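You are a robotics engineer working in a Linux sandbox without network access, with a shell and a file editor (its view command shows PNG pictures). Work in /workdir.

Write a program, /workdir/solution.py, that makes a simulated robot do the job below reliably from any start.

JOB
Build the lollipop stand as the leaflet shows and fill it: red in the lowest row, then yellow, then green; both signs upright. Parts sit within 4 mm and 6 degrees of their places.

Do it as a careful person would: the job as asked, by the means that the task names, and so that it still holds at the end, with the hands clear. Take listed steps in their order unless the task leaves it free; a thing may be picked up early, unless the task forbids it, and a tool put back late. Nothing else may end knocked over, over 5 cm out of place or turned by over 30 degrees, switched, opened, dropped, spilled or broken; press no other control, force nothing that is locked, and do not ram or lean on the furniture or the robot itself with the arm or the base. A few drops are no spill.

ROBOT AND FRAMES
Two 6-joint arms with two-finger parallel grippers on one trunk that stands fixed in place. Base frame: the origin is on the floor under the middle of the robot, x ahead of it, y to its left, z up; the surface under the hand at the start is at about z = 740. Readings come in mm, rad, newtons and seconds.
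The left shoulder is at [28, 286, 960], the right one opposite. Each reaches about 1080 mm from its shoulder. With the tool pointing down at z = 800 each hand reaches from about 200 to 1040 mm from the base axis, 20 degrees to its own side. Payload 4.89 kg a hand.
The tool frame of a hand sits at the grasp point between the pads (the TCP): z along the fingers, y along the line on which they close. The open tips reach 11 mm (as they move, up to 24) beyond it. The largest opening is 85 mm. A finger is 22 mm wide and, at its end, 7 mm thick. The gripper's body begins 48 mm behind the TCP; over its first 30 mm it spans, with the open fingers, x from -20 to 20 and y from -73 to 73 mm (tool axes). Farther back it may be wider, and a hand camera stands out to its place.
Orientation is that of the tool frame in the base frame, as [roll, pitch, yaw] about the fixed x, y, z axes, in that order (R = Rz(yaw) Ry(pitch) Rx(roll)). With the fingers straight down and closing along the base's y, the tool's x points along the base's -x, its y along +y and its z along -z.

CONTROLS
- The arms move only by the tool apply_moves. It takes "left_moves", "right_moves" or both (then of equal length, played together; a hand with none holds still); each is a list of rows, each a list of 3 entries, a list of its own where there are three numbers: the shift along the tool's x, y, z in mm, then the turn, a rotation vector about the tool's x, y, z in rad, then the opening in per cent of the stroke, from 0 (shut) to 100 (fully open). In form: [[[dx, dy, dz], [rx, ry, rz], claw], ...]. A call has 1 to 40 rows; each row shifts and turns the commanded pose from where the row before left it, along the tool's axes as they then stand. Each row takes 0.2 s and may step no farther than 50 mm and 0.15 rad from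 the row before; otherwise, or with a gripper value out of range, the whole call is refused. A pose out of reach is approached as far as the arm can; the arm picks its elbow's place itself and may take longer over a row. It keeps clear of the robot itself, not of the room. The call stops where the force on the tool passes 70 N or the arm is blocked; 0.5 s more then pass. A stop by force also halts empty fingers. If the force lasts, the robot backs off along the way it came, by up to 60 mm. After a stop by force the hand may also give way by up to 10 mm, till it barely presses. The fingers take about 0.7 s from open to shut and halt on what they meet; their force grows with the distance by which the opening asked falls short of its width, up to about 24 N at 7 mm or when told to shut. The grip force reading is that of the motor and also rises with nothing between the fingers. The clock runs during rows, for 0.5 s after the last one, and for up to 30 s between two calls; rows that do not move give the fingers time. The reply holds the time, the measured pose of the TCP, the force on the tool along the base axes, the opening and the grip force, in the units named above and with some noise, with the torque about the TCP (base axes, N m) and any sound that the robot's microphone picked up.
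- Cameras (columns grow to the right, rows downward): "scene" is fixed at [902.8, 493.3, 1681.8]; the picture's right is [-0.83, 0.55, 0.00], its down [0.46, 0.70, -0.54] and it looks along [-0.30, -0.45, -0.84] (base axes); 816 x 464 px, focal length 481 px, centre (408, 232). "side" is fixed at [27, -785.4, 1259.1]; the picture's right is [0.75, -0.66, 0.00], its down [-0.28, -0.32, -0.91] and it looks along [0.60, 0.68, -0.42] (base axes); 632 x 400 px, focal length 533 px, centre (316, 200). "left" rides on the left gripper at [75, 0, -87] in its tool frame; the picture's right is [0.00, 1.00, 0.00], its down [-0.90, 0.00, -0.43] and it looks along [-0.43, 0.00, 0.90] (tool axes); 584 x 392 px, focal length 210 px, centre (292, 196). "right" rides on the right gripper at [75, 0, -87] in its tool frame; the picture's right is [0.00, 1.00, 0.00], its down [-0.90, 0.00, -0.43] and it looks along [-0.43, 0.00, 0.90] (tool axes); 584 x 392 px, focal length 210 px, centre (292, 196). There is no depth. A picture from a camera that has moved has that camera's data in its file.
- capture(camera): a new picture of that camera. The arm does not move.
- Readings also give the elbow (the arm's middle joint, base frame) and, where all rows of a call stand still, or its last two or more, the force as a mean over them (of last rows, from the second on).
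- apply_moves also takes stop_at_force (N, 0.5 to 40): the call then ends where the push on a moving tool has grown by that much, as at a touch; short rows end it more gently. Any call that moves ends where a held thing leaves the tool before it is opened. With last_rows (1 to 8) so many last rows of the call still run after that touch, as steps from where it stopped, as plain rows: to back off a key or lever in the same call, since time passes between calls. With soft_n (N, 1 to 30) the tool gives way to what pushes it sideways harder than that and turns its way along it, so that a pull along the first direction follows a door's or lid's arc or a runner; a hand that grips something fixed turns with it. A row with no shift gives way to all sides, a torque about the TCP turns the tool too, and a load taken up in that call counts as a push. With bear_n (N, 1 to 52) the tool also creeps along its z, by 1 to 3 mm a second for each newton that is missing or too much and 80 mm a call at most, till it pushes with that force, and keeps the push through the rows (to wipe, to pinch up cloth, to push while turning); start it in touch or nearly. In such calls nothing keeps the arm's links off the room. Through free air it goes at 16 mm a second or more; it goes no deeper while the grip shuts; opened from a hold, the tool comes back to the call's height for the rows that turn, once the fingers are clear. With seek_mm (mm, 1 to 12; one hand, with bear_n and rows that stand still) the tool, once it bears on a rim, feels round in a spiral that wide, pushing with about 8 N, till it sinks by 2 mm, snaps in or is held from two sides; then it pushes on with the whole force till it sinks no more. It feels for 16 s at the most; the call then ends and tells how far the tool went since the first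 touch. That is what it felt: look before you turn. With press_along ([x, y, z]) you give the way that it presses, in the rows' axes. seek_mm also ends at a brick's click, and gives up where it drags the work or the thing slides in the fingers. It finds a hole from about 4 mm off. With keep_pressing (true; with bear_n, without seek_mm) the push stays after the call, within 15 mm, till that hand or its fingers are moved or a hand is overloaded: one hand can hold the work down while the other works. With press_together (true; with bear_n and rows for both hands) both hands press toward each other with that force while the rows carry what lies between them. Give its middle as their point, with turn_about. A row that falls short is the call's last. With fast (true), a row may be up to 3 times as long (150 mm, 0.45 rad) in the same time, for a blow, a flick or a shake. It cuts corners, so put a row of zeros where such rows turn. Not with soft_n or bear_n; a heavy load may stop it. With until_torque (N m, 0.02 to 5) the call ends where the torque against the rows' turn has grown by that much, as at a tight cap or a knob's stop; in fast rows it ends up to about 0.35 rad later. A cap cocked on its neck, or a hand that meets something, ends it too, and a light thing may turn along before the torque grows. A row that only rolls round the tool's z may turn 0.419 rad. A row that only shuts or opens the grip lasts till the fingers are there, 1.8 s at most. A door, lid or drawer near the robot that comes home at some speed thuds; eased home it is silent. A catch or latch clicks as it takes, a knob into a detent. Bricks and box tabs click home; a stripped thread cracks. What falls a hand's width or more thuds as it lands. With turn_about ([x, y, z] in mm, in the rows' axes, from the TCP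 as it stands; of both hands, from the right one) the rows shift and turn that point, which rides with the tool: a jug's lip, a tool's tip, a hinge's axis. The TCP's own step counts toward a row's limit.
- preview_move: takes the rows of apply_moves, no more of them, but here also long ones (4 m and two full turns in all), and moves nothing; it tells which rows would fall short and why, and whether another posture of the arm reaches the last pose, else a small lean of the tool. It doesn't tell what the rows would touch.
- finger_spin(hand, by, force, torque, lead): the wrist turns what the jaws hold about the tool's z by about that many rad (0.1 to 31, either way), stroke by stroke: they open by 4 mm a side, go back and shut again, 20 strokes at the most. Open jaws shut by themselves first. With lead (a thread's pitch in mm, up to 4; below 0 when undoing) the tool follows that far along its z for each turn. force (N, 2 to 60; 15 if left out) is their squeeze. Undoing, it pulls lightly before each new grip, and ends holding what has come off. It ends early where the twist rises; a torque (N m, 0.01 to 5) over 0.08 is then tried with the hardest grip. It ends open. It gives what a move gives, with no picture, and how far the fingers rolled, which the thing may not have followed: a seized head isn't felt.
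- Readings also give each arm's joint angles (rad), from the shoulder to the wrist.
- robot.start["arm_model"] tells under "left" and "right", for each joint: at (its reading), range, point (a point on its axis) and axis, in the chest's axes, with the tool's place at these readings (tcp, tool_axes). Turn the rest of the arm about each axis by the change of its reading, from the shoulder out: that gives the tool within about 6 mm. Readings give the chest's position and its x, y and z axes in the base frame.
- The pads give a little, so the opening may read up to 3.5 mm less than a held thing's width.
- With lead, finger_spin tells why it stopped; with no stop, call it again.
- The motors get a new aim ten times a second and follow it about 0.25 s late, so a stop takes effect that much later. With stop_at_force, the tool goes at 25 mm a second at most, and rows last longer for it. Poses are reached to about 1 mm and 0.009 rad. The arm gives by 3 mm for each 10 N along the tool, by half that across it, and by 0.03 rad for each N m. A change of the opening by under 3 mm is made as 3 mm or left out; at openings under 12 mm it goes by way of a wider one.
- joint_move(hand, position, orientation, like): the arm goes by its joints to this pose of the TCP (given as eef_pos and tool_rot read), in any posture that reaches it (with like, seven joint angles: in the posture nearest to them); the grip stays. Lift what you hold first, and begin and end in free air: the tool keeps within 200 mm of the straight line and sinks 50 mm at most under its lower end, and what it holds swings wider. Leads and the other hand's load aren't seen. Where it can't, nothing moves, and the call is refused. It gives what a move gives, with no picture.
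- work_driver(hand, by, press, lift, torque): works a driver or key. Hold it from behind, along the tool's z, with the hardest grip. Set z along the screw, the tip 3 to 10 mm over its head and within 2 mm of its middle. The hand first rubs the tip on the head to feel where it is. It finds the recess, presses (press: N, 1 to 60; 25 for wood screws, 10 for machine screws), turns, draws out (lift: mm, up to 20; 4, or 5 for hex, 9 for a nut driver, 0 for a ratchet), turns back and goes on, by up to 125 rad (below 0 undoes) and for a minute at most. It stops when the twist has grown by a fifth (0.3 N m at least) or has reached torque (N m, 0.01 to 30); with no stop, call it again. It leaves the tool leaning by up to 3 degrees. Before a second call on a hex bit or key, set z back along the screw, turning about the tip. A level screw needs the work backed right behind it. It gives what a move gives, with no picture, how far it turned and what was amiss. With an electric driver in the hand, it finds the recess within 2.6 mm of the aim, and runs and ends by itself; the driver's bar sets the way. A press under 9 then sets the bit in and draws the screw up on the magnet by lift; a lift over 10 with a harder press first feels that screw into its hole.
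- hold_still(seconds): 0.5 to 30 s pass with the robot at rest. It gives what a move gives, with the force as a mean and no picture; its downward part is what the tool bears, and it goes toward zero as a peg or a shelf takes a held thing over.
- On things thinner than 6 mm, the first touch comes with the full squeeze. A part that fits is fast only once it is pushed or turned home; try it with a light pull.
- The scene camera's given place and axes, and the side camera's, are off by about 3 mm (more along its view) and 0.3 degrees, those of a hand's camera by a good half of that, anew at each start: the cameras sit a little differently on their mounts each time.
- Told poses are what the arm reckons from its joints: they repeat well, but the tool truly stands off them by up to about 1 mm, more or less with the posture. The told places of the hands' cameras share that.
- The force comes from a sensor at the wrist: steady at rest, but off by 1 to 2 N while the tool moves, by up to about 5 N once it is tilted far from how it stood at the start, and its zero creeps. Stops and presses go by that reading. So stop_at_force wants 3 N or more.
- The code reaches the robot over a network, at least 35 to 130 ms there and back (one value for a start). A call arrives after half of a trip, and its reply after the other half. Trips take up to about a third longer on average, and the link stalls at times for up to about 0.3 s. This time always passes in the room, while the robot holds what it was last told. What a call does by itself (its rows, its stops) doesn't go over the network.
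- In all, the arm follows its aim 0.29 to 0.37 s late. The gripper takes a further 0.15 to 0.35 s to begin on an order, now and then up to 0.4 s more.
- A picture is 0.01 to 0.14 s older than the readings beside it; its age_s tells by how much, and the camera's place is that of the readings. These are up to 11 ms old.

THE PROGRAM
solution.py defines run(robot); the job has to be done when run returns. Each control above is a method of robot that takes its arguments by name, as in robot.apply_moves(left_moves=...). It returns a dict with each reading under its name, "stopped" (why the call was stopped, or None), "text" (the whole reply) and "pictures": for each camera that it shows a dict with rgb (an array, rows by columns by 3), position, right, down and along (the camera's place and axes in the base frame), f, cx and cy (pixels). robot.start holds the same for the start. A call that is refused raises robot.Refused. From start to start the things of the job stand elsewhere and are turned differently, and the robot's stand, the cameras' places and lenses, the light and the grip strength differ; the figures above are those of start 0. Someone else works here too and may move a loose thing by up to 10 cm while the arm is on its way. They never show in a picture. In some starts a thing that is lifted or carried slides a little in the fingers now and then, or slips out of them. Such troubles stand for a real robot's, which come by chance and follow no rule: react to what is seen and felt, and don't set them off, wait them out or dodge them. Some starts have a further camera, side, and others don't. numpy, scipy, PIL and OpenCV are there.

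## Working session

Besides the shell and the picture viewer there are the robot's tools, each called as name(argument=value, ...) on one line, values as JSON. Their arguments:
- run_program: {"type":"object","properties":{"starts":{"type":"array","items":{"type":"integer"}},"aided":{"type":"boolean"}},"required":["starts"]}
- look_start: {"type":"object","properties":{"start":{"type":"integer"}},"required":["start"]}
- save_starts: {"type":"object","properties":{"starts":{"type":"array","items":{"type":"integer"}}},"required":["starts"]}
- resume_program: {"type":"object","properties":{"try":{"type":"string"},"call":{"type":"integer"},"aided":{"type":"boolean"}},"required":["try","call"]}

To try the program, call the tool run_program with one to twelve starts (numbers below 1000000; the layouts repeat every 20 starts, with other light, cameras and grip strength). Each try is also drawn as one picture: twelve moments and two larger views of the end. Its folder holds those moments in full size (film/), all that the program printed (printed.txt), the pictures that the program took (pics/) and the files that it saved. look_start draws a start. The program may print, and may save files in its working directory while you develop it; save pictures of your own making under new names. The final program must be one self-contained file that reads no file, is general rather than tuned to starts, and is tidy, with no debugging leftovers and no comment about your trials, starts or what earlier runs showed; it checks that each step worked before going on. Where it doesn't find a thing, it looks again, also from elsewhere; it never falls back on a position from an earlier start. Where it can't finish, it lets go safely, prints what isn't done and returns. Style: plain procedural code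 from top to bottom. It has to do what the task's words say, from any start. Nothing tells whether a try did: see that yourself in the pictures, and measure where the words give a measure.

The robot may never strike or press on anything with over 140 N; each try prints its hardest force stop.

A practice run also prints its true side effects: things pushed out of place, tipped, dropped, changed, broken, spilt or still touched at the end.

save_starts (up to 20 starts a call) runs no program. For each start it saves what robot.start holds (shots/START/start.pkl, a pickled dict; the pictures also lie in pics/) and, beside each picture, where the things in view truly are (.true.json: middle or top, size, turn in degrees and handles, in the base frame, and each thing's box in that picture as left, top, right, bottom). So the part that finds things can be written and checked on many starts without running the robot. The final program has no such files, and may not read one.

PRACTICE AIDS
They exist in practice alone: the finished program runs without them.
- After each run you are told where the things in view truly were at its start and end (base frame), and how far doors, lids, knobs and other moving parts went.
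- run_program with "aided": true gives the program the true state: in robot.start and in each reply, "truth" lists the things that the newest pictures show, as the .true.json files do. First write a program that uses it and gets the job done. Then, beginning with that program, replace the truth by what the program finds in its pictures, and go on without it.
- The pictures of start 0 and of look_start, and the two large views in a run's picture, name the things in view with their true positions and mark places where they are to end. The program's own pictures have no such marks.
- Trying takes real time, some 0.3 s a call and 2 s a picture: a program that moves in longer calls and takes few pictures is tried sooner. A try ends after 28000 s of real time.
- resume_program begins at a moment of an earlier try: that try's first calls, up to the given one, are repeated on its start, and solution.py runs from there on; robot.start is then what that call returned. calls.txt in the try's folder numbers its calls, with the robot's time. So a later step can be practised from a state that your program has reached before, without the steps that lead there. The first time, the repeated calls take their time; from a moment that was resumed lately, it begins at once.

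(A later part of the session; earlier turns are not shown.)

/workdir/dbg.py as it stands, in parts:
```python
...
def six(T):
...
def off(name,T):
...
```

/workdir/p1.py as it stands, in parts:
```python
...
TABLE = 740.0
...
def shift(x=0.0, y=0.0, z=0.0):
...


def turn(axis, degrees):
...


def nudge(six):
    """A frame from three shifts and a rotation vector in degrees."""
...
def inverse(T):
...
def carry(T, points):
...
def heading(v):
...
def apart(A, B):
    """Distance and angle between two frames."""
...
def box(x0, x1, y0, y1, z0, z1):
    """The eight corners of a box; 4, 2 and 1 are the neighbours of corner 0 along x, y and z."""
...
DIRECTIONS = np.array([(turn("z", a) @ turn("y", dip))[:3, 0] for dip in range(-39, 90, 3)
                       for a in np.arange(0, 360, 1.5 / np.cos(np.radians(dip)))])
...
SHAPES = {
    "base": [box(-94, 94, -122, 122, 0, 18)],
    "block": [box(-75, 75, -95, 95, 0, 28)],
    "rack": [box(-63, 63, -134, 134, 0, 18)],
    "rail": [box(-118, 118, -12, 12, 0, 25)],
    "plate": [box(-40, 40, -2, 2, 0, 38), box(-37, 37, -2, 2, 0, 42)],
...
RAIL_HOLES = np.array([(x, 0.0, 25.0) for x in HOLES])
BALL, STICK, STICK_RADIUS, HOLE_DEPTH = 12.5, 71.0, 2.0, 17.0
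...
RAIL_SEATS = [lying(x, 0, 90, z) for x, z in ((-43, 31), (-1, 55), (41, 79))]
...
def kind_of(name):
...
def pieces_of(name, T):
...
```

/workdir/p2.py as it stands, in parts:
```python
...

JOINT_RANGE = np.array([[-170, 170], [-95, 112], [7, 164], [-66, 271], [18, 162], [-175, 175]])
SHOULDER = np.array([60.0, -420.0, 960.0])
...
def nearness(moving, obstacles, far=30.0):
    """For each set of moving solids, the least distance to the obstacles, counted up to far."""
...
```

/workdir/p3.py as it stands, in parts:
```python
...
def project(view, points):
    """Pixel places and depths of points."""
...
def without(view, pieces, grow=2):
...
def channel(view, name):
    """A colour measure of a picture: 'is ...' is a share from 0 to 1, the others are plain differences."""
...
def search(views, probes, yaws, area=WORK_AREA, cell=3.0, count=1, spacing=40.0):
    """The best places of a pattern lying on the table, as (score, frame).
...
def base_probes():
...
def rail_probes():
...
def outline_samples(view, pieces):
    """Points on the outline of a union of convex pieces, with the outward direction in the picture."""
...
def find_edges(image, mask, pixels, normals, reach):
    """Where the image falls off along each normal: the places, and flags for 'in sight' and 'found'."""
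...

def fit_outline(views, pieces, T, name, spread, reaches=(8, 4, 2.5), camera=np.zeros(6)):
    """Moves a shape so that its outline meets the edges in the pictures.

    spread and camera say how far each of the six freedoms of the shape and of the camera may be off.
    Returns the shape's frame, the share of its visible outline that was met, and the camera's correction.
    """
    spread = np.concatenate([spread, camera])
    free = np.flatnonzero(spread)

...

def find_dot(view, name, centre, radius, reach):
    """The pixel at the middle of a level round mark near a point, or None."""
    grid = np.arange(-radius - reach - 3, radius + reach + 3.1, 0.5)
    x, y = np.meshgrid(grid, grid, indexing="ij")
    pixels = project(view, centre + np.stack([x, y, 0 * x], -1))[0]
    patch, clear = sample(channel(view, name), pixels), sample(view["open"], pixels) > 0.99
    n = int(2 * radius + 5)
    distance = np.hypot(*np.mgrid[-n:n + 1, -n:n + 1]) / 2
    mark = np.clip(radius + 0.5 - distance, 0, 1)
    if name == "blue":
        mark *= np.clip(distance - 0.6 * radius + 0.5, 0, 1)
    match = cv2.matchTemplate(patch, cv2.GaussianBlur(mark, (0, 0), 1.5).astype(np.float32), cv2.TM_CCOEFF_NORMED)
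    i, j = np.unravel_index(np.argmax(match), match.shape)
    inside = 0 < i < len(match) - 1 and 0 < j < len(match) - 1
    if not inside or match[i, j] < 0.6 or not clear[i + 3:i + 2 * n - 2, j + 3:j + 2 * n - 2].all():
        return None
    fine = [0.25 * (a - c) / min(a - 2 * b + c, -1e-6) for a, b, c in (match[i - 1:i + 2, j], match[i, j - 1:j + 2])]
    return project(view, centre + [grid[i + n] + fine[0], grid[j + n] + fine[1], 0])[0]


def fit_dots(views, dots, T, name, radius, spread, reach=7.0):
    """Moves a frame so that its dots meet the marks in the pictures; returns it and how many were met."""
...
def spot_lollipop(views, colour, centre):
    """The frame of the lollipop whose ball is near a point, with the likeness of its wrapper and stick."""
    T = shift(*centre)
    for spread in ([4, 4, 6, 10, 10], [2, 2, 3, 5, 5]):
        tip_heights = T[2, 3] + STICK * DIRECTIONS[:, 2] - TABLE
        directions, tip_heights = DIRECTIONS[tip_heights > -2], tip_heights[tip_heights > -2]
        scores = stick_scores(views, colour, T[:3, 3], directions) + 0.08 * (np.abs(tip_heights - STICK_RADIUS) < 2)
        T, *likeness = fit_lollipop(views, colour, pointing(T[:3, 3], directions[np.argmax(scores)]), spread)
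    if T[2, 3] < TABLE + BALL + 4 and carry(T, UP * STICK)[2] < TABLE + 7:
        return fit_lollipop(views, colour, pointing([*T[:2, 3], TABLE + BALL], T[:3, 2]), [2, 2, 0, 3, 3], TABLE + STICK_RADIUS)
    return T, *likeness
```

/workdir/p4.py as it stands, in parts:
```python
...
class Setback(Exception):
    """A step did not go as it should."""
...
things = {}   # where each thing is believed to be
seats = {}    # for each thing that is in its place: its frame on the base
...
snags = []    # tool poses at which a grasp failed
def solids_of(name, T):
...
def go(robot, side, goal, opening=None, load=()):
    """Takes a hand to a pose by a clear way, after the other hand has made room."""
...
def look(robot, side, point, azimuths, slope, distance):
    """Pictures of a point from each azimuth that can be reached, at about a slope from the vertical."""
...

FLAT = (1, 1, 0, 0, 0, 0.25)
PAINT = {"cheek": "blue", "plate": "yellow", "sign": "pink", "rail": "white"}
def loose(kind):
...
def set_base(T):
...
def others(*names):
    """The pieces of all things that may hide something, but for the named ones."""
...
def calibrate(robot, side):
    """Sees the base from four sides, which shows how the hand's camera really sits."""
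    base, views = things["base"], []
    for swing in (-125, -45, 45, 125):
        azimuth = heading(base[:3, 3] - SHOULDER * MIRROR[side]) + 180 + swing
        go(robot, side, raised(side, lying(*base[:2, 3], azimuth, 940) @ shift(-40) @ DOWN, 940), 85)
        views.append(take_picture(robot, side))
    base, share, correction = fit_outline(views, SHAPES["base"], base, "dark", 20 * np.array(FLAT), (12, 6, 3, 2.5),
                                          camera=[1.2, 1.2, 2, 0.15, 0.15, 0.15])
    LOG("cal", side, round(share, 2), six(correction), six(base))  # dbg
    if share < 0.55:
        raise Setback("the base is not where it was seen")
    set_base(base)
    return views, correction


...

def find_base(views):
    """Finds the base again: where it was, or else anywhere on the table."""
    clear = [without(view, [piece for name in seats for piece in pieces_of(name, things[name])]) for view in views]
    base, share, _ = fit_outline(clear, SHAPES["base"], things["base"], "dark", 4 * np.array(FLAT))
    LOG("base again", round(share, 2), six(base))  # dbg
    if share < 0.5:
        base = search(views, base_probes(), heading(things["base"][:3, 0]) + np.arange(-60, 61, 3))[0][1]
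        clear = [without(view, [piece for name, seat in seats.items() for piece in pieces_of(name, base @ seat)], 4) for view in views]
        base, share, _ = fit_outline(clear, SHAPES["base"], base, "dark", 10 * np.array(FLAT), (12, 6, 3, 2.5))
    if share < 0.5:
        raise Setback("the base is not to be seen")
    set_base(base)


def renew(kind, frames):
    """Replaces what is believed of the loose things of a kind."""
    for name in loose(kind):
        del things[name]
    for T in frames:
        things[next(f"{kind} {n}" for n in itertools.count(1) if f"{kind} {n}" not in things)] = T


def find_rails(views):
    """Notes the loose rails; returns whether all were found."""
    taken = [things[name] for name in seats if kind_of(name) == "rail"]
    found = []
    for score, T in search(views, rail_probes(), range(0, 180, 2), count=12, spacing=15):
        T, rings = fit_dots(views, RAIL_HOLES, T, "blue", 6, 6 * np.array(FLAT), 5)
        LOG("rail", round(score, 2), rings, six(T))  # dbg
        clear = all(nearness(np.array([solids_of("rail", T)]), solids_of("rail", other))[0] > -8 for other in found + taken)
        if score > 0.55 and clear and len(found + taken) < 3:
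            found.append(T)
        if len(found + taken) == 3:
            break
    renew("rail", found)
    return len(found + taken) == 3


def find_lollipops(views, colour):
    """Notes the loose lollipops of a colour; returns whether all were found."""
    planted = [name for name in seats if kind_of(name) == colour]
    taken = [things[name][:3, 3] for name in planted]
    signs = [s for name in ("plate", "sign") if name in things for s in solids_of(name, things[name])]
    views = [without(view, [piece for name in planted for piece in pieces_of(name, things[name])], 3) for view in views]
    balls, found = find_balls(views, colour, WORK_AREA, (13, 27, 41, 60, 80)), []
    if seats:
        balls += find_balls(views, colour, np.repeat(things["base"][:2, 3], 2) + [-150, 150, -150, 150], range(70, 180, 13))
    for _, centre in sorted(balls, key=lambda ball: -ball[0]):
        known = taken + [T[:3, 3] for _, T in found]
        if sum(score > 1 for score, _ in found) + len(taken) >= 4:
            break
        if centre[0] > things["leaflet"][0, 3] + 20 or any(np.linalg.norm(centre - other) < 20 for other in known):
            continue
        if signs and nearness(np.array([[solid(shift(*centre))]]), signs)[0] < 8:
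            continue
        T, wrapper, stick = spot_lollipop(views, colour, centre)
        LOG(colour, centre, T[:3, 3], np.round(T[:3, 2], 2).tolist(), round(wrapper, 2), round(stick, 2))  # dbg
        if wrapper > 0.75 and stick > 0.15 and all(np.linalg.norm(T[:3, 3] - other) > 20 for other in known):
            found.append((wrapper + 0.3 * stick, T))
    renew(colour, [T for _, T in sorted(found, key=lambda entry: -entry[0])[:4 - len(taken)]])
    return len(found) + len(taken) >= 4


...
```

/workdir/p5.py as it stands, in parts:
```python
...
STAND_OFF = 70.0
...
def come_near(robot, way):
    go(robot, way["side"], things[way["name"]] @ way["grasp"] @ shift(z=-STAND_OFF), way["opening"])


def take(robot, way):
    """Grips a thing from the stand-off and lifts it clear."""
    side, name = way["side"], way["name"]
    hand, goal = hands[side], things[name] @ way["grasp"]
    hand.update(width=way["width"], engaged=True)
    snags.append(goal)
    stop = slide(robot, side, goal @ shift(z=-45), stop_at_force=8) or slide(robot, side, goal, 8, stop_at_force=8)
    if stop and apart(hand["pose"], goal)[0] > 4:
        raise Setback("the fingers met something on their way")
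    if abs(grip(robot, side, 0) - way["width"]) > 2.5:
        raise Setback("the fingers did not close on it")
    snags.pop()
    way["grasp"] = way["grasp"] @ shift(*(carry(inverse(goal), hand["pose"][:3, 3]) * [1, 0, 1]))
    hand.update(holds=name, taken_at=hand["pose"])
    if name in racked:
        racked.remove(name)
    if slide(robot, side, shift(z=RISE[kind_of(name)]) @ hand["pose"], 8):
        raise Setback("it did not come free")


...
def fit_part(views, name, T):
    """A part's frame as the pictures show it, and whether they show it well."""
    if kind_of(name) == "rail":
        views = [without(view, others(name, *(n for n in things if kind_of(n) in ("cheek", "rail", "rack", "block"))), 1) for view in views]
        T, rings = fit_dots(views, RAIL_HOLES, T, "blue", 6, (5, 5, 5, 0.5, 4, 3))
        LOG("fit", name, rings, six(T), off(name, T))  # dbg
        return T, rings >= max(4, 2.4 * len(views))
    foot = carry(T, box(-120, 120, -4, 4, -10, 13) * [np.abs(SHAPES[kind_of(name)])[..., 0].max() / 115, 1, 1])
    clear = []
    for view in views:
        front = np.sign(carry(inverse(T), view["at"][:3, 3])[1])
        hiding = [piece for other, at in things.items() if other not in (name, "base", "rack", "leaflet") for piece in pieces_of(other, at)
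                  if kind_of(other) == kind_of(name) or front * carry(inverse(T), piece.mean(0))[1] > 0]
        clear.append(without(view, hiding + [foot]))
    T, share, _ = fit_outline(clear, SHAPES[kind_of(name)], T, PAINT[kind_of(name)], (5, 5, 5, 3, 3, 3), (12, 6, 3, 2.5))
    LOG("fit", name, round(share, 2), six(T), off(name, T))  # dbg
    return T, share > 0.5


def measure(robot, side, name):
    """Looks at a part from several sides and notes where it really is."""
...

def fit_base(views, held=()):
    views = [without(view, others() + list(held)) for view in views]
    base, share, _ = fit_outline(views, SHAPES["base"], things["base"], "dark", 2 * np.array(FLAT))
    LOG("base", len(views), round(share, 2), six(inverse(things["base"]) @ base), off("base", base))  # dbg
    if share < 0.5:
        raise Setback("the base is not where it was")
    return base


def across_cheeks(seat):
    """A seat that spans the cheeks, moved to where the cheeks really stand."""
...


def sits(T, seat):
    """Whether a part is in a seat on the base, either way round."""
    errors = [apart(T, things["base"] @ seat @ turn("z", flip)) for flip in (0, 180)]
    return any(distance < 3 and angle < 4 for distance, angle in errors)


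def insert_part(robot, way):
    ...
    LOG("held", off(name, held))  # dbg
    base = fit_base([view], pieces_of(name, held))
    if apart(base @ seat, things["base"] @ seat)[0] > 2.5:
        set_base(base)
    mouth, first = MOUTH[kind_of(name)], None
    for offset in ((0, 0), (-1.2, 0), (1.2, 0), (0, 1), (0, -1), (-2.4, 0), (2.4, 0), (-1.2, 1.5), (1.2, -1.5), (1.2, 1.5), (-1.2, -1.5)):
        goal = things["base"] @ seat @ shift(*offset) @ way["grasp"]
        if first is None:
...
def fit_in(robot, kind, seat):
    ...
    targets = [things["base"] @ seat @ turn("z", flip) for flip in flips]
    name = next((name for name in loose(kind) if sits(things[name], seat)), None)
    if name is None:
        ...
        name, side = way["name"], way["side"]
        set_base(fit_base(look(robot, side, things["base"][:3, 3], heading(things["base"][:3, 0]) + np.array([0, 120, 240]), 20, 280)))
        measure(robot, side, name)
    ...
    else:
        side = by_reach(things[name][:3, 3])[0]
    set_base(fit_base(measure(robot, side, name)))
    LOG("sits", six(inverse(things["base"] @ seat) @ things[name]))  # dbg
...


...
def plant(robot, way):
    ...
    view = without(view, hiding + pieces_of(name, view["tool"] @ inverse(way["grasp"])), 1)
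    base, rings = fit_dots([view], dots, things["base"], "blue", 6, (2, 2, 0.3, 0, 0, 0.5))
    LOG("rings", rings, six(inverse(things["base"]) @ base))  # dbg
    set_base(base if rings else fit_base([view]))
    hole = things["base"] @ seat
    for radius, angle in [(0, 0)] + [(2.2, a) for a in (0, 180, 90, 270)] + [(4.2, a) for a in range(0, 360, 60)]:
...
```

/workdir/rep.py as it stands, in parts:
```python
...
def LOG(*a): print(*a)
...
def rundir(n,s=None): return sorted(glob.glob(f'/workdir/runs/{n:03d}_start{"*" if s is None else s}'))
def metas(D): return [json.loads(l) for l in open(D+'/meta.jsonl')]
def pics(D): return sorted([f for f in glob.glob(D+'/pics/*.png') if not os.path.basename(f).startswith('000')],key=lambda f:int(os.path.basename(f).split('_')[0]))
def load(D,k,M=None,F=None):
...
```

View /workdir/v/a.png

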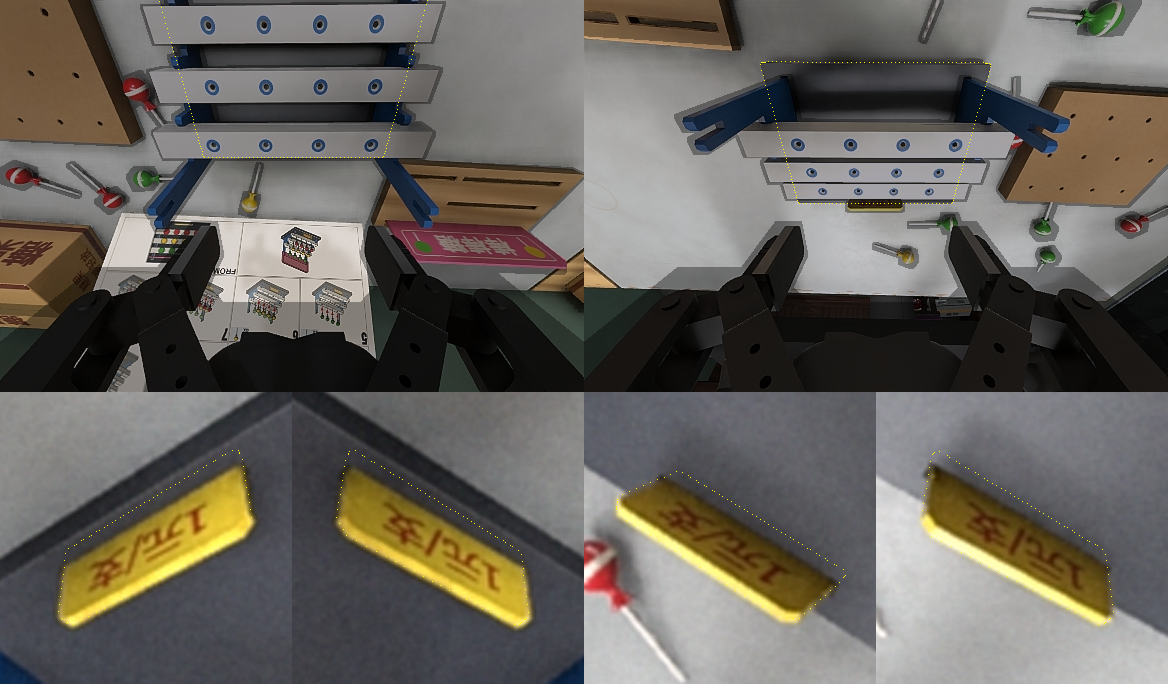

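```bash
cd /workdir && grep -h '^rail [01]' runs/020_start[123]/log.txt | head -12 | cut -c1-80; python - <<'EOF'
s=open('p2.py').read()
s=s.replace('[[-170, 170], [-95, 112], [7, 164], [-66, 271], [18, 162], [-175, 175]]','[[-170, 61], [-95, 112], [7, 159], [-66, 271], [18, 147], [-175, 175]]')
open('p2.py','w').write(s)

s=open('p3.py').read()
i=s.index('def fit_outline('); j=s.index('def find_dot(')
s=s[:i]+'''def fit_outline(sights, T, spread, reaches=(8, 4, 2.5), camera=np.zeros(6)):
    """Moves a frame so that the outlines of its shapes meet the edges in the pictures.

    A sight is (picture, the shape's pieces, the channel in which it stands out). spread and camera say how far
    each of the six freedoms of the frame and of the camera may be off.
    Returns the frame, the share of the visible outline that was met, and the camera's correction.
    """
    spread = np.concatenate([spread, camera])
    free = np.flatnonzero(spread)

    def state(x):
        twelve = np.zeros(12)
        twelve[free] = x[:-1] * spread[free]
        correction = nudge(twelve[6:])
        return T @ nudge(twelve[:6]), [dict(view, at=view["at"] @ correction) for view, _, _ in sights], correction

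    def misses(x):
        now, views, _ = state(x)
        across = [((project(views[k], carry(now, p))[0] - e) * n).sum(1) for k, p, n, e in matches]
        return np.concatenate([np.concatenate(across) + 0.15 * x[-1], x])

    x = np.zeros(len(free) + 1)
    for reach in reaches:
        (now, views, _), matches, total = state(x), [], 0
        for k, (view, (_, pieces, name)) in enumerate(zip(views, sights)):
            points, normals = outline_samples(view, [carry(now, piece) for piece in pieces])
            if len(points):
                edges, in_sight, found = find_edges(channel(view, name), view["open"], project(view, points)[0], normals, reach)
                matches.append((k, carry(inverse(now), points[found]), normals[found], edges[found]))
                total += in_sight.sum()
        if sum(len(match[1]) for match in matches) < 8:
            return T, 0.0, np.eye(4)
        x = least_squares(misses, x, loss="cauchy", f_scale=reach / 5, max_nfev=20).x
    return state(x)[0], float((np.abs(misses(x)[:-len(x)]) < 1.0).sum() / total), state(x)[2]


'''+s[j:]
s=s.replace('''        tip_heights = T[2, 3] + STICK * DIRECTIONS[:, 2] - TABLE
''','''        tip_heights = max(T[2, 3] - TABLE, BALL) + STICK * DIRECTIONS[:, 2]
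''')
open('p3.py','w').write(s)

s=open('p4.py').read()
s=s.replace('''    base, share, correction = fit_outline(views, SHAPES["base"], base, "dark", 20 * np.array(FLAT), (12, 6, 3, 2.5),
                                          camera=[1.2, 1.2, 2, 0.15, 0.15, 0.15])''','''    base, share, correction = fit_outline([(view, SHAPES["base"], "dark") for view in views], base, 20 * FLAT, WIDE,
                                          camera=[1.2, 1.2, 2, 0.15, 0.15, 0.15])''')
s=s.replace('FLAT = (1, 1, 0, 0, 0, 0.25)','FLAT = np.array([1, 1, 0, 0, 0, 0.25])\nWIDE = (12, 6, 3, 2.5)').replace('np.array(FLAT)','FLAT')
i=s.index('def find_base('); j=s.index('def renew(')
s=s[:i]+'''def uncovered(view, name):
    """A picture without what may hide an upright flat part or look like it, and without its foot."""
    local, half = inverse(things[name]), np.abs(SHAPES[kind_of(name)])[..., 0].max()
    front = np.sign(carry(local, view["at"][:3, 3])[1])
    hiding = [piece for other, at in things.items() if other not in (name, "base", "rack", "leaflet") for piece in pieces_of(other, at)
              if kind_of(other) == kind_of(name) or (front * carry(local, piece)[:, 1]).max() > 0]
    return without(view, hiding + [carry(things[name], box(-half - 3, half + 3, -4, 4, -10, 13))])


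def fit_base(views, spread=2, reaches=(8, 4, 2.5)):
    """The base's frame as its outline and those of the cheeks on it show it, and the share that was met."""
    sights = [(without(view, others()), SHAPES["base"], "dark") for view in views]
    sights += [(uncovered(view, name), pieces_of(name, seat), "blue") for name, seat in seats.items() if kind_of(name) == "cheek" for view in views]
    base, share, _ = fit_outline(sights, things["base"], spread * FLAT, reaches)
    LOG("base", len(views), round(share, 2), six(inverse(things["base"]) @ base), off("base", base))  # dbg
    return base, share


def find_base(views):
    """Finds the base again: where it was, or else anywhere on the table."""
    old = things["base"]
    base, share = fit_base(views, 4)
    if share < 0.5:
        set_base(search(views, base_probes(), heading(old[:3, 0]) + np.arange(-60, 61, 3))[0][1])
        base, share = fit_base(views, 10, WIDE)
    set_base(base if share >= 0.5 else old)
    if share < 0.5:
        raise Setback("the base is not to be seen")


'''+s[j:]
i=s.index('def find_rails('); j=s.index('def find_lollipops(')
s=s[:i]+'''def find_rails(views):
    """Notes the loose rails; returns whether all were found."""
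    taken, found = [things[name] for name in seats if kind_of(name) == "rail"], []
    if len(taken) == 3:
        return True
    guesses = [things[name] for name in loose("rail")] + [things["base"] @ seat for seat in RAIL_SEATS if seats]
    for score, T in [(0, T) for T in guesses] + search(views, rail_probes(), range(0, 180, 2), count=12, spacing=15):
        T, rings = fit_dots(views, RAIL_HOLES, T, "blue", 6, 6 * FLAT, 5)
        LOG("rail", round(score, 2), rings, six(T))  # dbg
        clear = all(nearness(np.array([solids_of("rail", T)]), solids_of("rail", other))[0] > -8 for other in found + taken)
        if (score > 0.55 or rings >= 6) and clear:
            found.append(T)
        if len(found + taken) == 3:
            break
    renew("rail", found)
    return len(found + taken) == 3


'''+s[j:]
open('p4.py','w').write(s)

s=open('p5.py').read()
i=s.index('    foot = carry(T, box(-120'); j=s.index('    LOG("fit", name, round(share')
s=s[:i]+'''    sights = [(uncovered(view, name), SHAPES[kind_of(name)], PAINT[kind_of(name)]) for view in views]
    T, share, _ = fit_outline(sights, T, (5, 5, 5, 0.15 if name == "plate" else 2, 3, 3), WIDE)
'''+s[j:]
i=s.index('def fit_base('); j=s.index('def across_cheeks(')
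s=s[:i]+'''def check_base(views):
    """Notes the base's place as the pictures show it."""
    base, share = fit_base(views)
    if share < 0.45:
        raise Setback("the base is not where it was")
    set_base(base)


'''+s[j:]
s=s.replace('''    base = fit_base([view], pieces_of(name, held))
    if apart(base @ seat, things["base"] @ seat)[0] > 2.5:
        set_base(base)
''','''    base, share = fit_base([without(view, pieces_of(name, held))])
    if share > 0.7 and apart(base @ seat, things["base"] @ seat)[0] > 2.5:
        set_base(base)
''')
s=s.replace('''        set_base(fit_base(look(robot, side, things["base"][:3, 3], heading(things["base"][:3, 0]) + np.array([0, 120, 240]), 20, 280)))''',
'''        check_base(look(robot, side, carry(things["base"], seat[:3, 3] * [0, 0, 0.5]), heading(things["base"][:3, 0]) + np.array([0, 120, 240]), 20, 280))''')
s=s.replace('set_base(fit_base(measure(robot, side, name)))','check_base(measure(robot, side, name))')
s=s.replace('''    set_base(base if rings else fit_base([view]))
''','''    if rings:
        set_base(base)
    else:
        check_base([view])
''')
s=s.replace('''    errors = [apart(T, things["base"] @ seat @ turn("z", flip)) for flip in (0, 180)]
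    return any(distance < 3 and angle < 4 for distance, angle in errors)
''','''    middle = shift(*np.mean(SHAPES[kind_of(name)], (0, 1)))
    errors = [apart(things[name] @ middle, things["base"] @ seat @ turn("z", flip) @ middle) for flip in (0, 180)]
    return any(distance < 3.3 and angle < (4 if name == "plate" else 2.5) for distance, angle in errors)
''').replace('def sits(T, seat)','def sits(name, seat)').replace('sits(things[name], seat)','sits(name, seat)')
s=s.replace('''    go(robot, way["side"], things[way["name"]] @ way["grasp"] @ shift(z=-STAND_OFF), way["opening"])
''','''    snags.append(things[way["name"]] @ way["grasp"])
    go(robot, way["side"], snags[-1] @ shift(z=-STAND_OFF), way["opening"])
''').replace('''    snags.append(goal)
''','')
s=s.replace('''    for offset in ((0, 0), (-1.2, 0), (1.2, 0), (0, 1), (0, -1), (-2.4, 0), (2.4, 0), (-1.2, 1.5), (1.2, -1.5), (1.2, 1.5), (-1.2, -1.5)):
''','''    weight = 1.1 if kind_of(name) == "cheek" else 0.7
    for offset in sorted(itertools.product((0, -1.2, 1.2, -2.4, 2.4), (0, 1.1, -1.1, 2.2, -2.2)), key=lambda o: np.hypot(o[0], weight * o[1]))[:19]:
''')
open('p5.py','w').write(s)
EOF
grep -n "np.array(FLAT)\|fit_base\|fit_outline" p5.py; ./build.sh p1.py p2.py p3.py dbg.py p4.py p5.py; cat > t8.py <<'EOF'
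exec(open('rep.py').read())
for s in range(4):
  D=rundir(20,s)[0]; M=metas(D); F=pics(D); k=0
  while k<len(M):
    j=k
    while j<len(M) and M[j]['who']==M[k]['who'] and M[j]['things']==M[k]['things']: j+=1
    if M[k]['who'] in('look<fit_in','look<check_holes','survey<find_again') and len(M[k]['seats'])>=3 and j<150:
        V=[load(D,i,M,F) for i in range(k,j)]; state(V[-1]); print(s,k,M[k]['who'],len(seats),end=' '); fit_base(V)
    k=j
EOF
python t8.py
```

```text
rail 0.98 25 [664.7 310.7 740.    0.    0.  112.6]
rail 0.96 23 [558.9 311.8 740.    0.    0.   98.9]
rail 0.93 10 [448.6 305.7 740.    0.    0.  101.4]
rail 0.95 13 [559.3 311.2 740.    0.    0.   99.2]
rail 0.95 14 [665.1 310.6 740.    0.    0.  112.6]
rail 0.83 6 [449.9 305.3 740.    0.    0.  101.3]
rail 0.95 10 [560.  311.1 740.    0.    0.   98.8]
rail 0.92 8 [664.1 311.  740.    0.    0.  112.9]
rail 0.82 7 [449.7 305.1 740.    0.    0.  102.3]
rail 0.74 2 [608.8  92.7 740.    0.    0.   54.2]
rail 0.74 1 [600.2 -39.1 740.    0.    0.  120.4]
rail 0.75 2 [612.  101.6 740.    0.    0.   53.9]
167:    T, share, _ = fit_outline(sights, T, (5, 5, 5, 0.15 if name == "plate" else 2, 3, 3), WIDE)
189:    base, share = fit_base(views)
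221:    base, share = fit_base([without(view, pieces_of(name, held))])
0 50 look<fit_in 3 base 3 0.76 [-0.5  0.3  0.   0.   0.  -0. ] truth[ 0.3 -0.3  0. ]t0
0 58 look<fit_in 4 base 3 0.72 [-0.6  0.3  0.   0.   0.  -0.2] truth[ 0.6 -0.5  0. ]t0
0 66 look<fit_in 5 base 3 0.7 [-0.4  0.3  0.   0.   0.  -0.2] truth[ 0.8 -0.6  0. ]t0
0 126 look<check_holes 18 base 3 0.93 [-1.1  0.6  0.   0.   0.  -0.3] truth[1.5 0.1 1.1]t0
0 129 look<fit_in 18 base 3 0.72 [-0.7  1.3  0.   0.   0.  -0.3] truth[ 1.2 -0.6  1.1]t0
0 141 look<check_holes 19 base 3 0.91 [-0.6 -0.7  0.   0.   0.   0. ] truth[2.5 0.2 1.1]t0
1 86 look<fit_in 3 base 3 0.79 [-0.8  0.   0.   0.   0.   0.1] truth[-1.3 -1.1  0. ]t0
1 94 look<fit_in 4 base 3 0.81 [-0.  -0.4  0.   0.   0.  -0. ] truth[-1.4 -0.9  0. ]t0
1 102 look<fit_in 5 base 3 0.75 [ 0.  -0.2  0.   0.   0.  -0.1] truth[-1.3 -1.1  0. ]t0
1 110 survey<find_again 5 base 6 0.78 [-2.1  1.3  0.   0.   0.  -1.3] truth[-2.1 -0.5  0. ]t0
1 116 survey<find_again 5 base 6 0.78 [ 0.2  0.1  0.   0.   0.  -0. ] truth[-2.3 -0.5  0. ]t0
1 122 survey<find_again 5 base 6 0.72 [-0.8  0.2  0.   0.   0.   0.1] truth[-1.9 -0.9  0. ]t0
1 128 survey<find_again 5 base 6 0.73 [ 0.2 -0.2  0.   0.   0.   0. ] truth[-2.2 -0.4  0. ]t0
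1 134 survey<find_again 5 base 6 0.67 [-0.4 -0.2  0.   0.   0.   0.1] truth[-2.2 -0.3  0. ]t0
2 50 look<fit_in 3 base 3 0.78 [-0.2 -0.3  0.   0.   0.   0.1] truth[0.8 1.2 0. ]t0
2 58 look<fit_in 4 base 3 0.79 [-0.  -0.3  0.   0.   0.   0.1] truth[1.  1.3 0. ]t0
2 66 look<fit_in 5 base 3 0.77 [-0.1 -0.1  0.   0.   0.   0.1] truth[1.1 1.2 0. ]t0
2 74 survey<find_again 5 base 6 0.81 [-2.   1.   0.   0.   0.  -1.3] truth[0.3 1.7 0. ]t0
3 50 look<fit_in 3 base 3 0.83 [-0.3  0.   0.   0.   0.  -0. ] truth[-0.7 -0.   0. ]t0
3 58 look<fit_in 4 base 3 0.85 [ 0.2  0.4  0.   0.   0.  -0.1] truth[-0.8 -0.2  0. ]t0
3 66 look<fit_in 5 base 3 0.84 [ 0.4  0.2  0.   0.   0.  -0.2] truth[-1.1 -0.3  0. ]t0
3 91 survey<find_again 10 base 6 0.98 [-0.3  0.   0.   0.   0.  -0.2] truth[ 0.5 -0.6 -0.6]t0
3 97 look<check_holes 10 base 3 0.83 [ 0.5 -1.1  0.   0.   0.  -0.4] truth[-0.3  0.1 -0.6]t0
3 100 survey<find_again 10 base 6 0.91 [-0.5 -0.   0.   0.   0.  -0.4] truth[ 0.7 -1.  -0.6]t0
3 106 look<check_holes 10 base 3 0.8 [ 1.  -1.2  0.   0.   0.  -0.3] truth[-0.1  0.1 -0.6]t0
3 109 survey<find_again 10 base 6 0.96 [ 0.3 -0.5  0.   0.   0.  -0. ] truth[ 0.6 -0.6 -0.6]t0
3 115 look<check_holes 10 base 3 0.8 [ 1.  -1.2  0.   0.   0.  -0.3] truth[-0.4  0.1 -0.6]t0
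3 118 survey<find_again 10 base 6 0.95 [ 0.  -0.4  0.   0.   0.  -0.1] truth[ 0.5 -0.6 -0.6]t0
3 124 look<check_holes 10 base 3 0.77 [ 0.9 -1.1  0.   0.   0.  -0.3] truth[-0.3  0.2 -0.6]t0
3 127 survey<find_again 10 base 6 0.98 [ 0.1 -0.4  0.   0.   0.  -0.2] truth[ 0.4 -0.5 -0.6]t0
3 133 look<check_holes 10 base 3 0.72 [ 0.6 -1.1  0.   0.   0.  -0.4] truth[-0.4  0.1 -0.6]t0
```

```bash
cd /workdir && sed -i 's/if (score > 0.55 or rings >= 6) and clear:/if rings >= 4 and clear:/' p4.py && sed -i 's/(2, 2, 0.3, 0, 0, 0.5)/2 * FLAT/' p5.py && python - <<'EOF'
s=open('p4.py').read()
s=s.replace('''    for score, T in [(0, T) for T in guesses] + search(views, rail_probes(), range(0, 180, 2), count=12, spacing=15):''','''    for T in guesses + [T for _, T in search(views, rail_probes(), range(0, 180, 2), count=12, spacing=15)]:''').replace('LOG("rail", round(score, 2), rings, six(T))','LOG("rail 0", rings, six(T))')
open('p4.py','w').write(s)
EOF
./build.sh p1.py p2.py p3.py dbg.py p4.py p5.py
```

```text
(no output)
```

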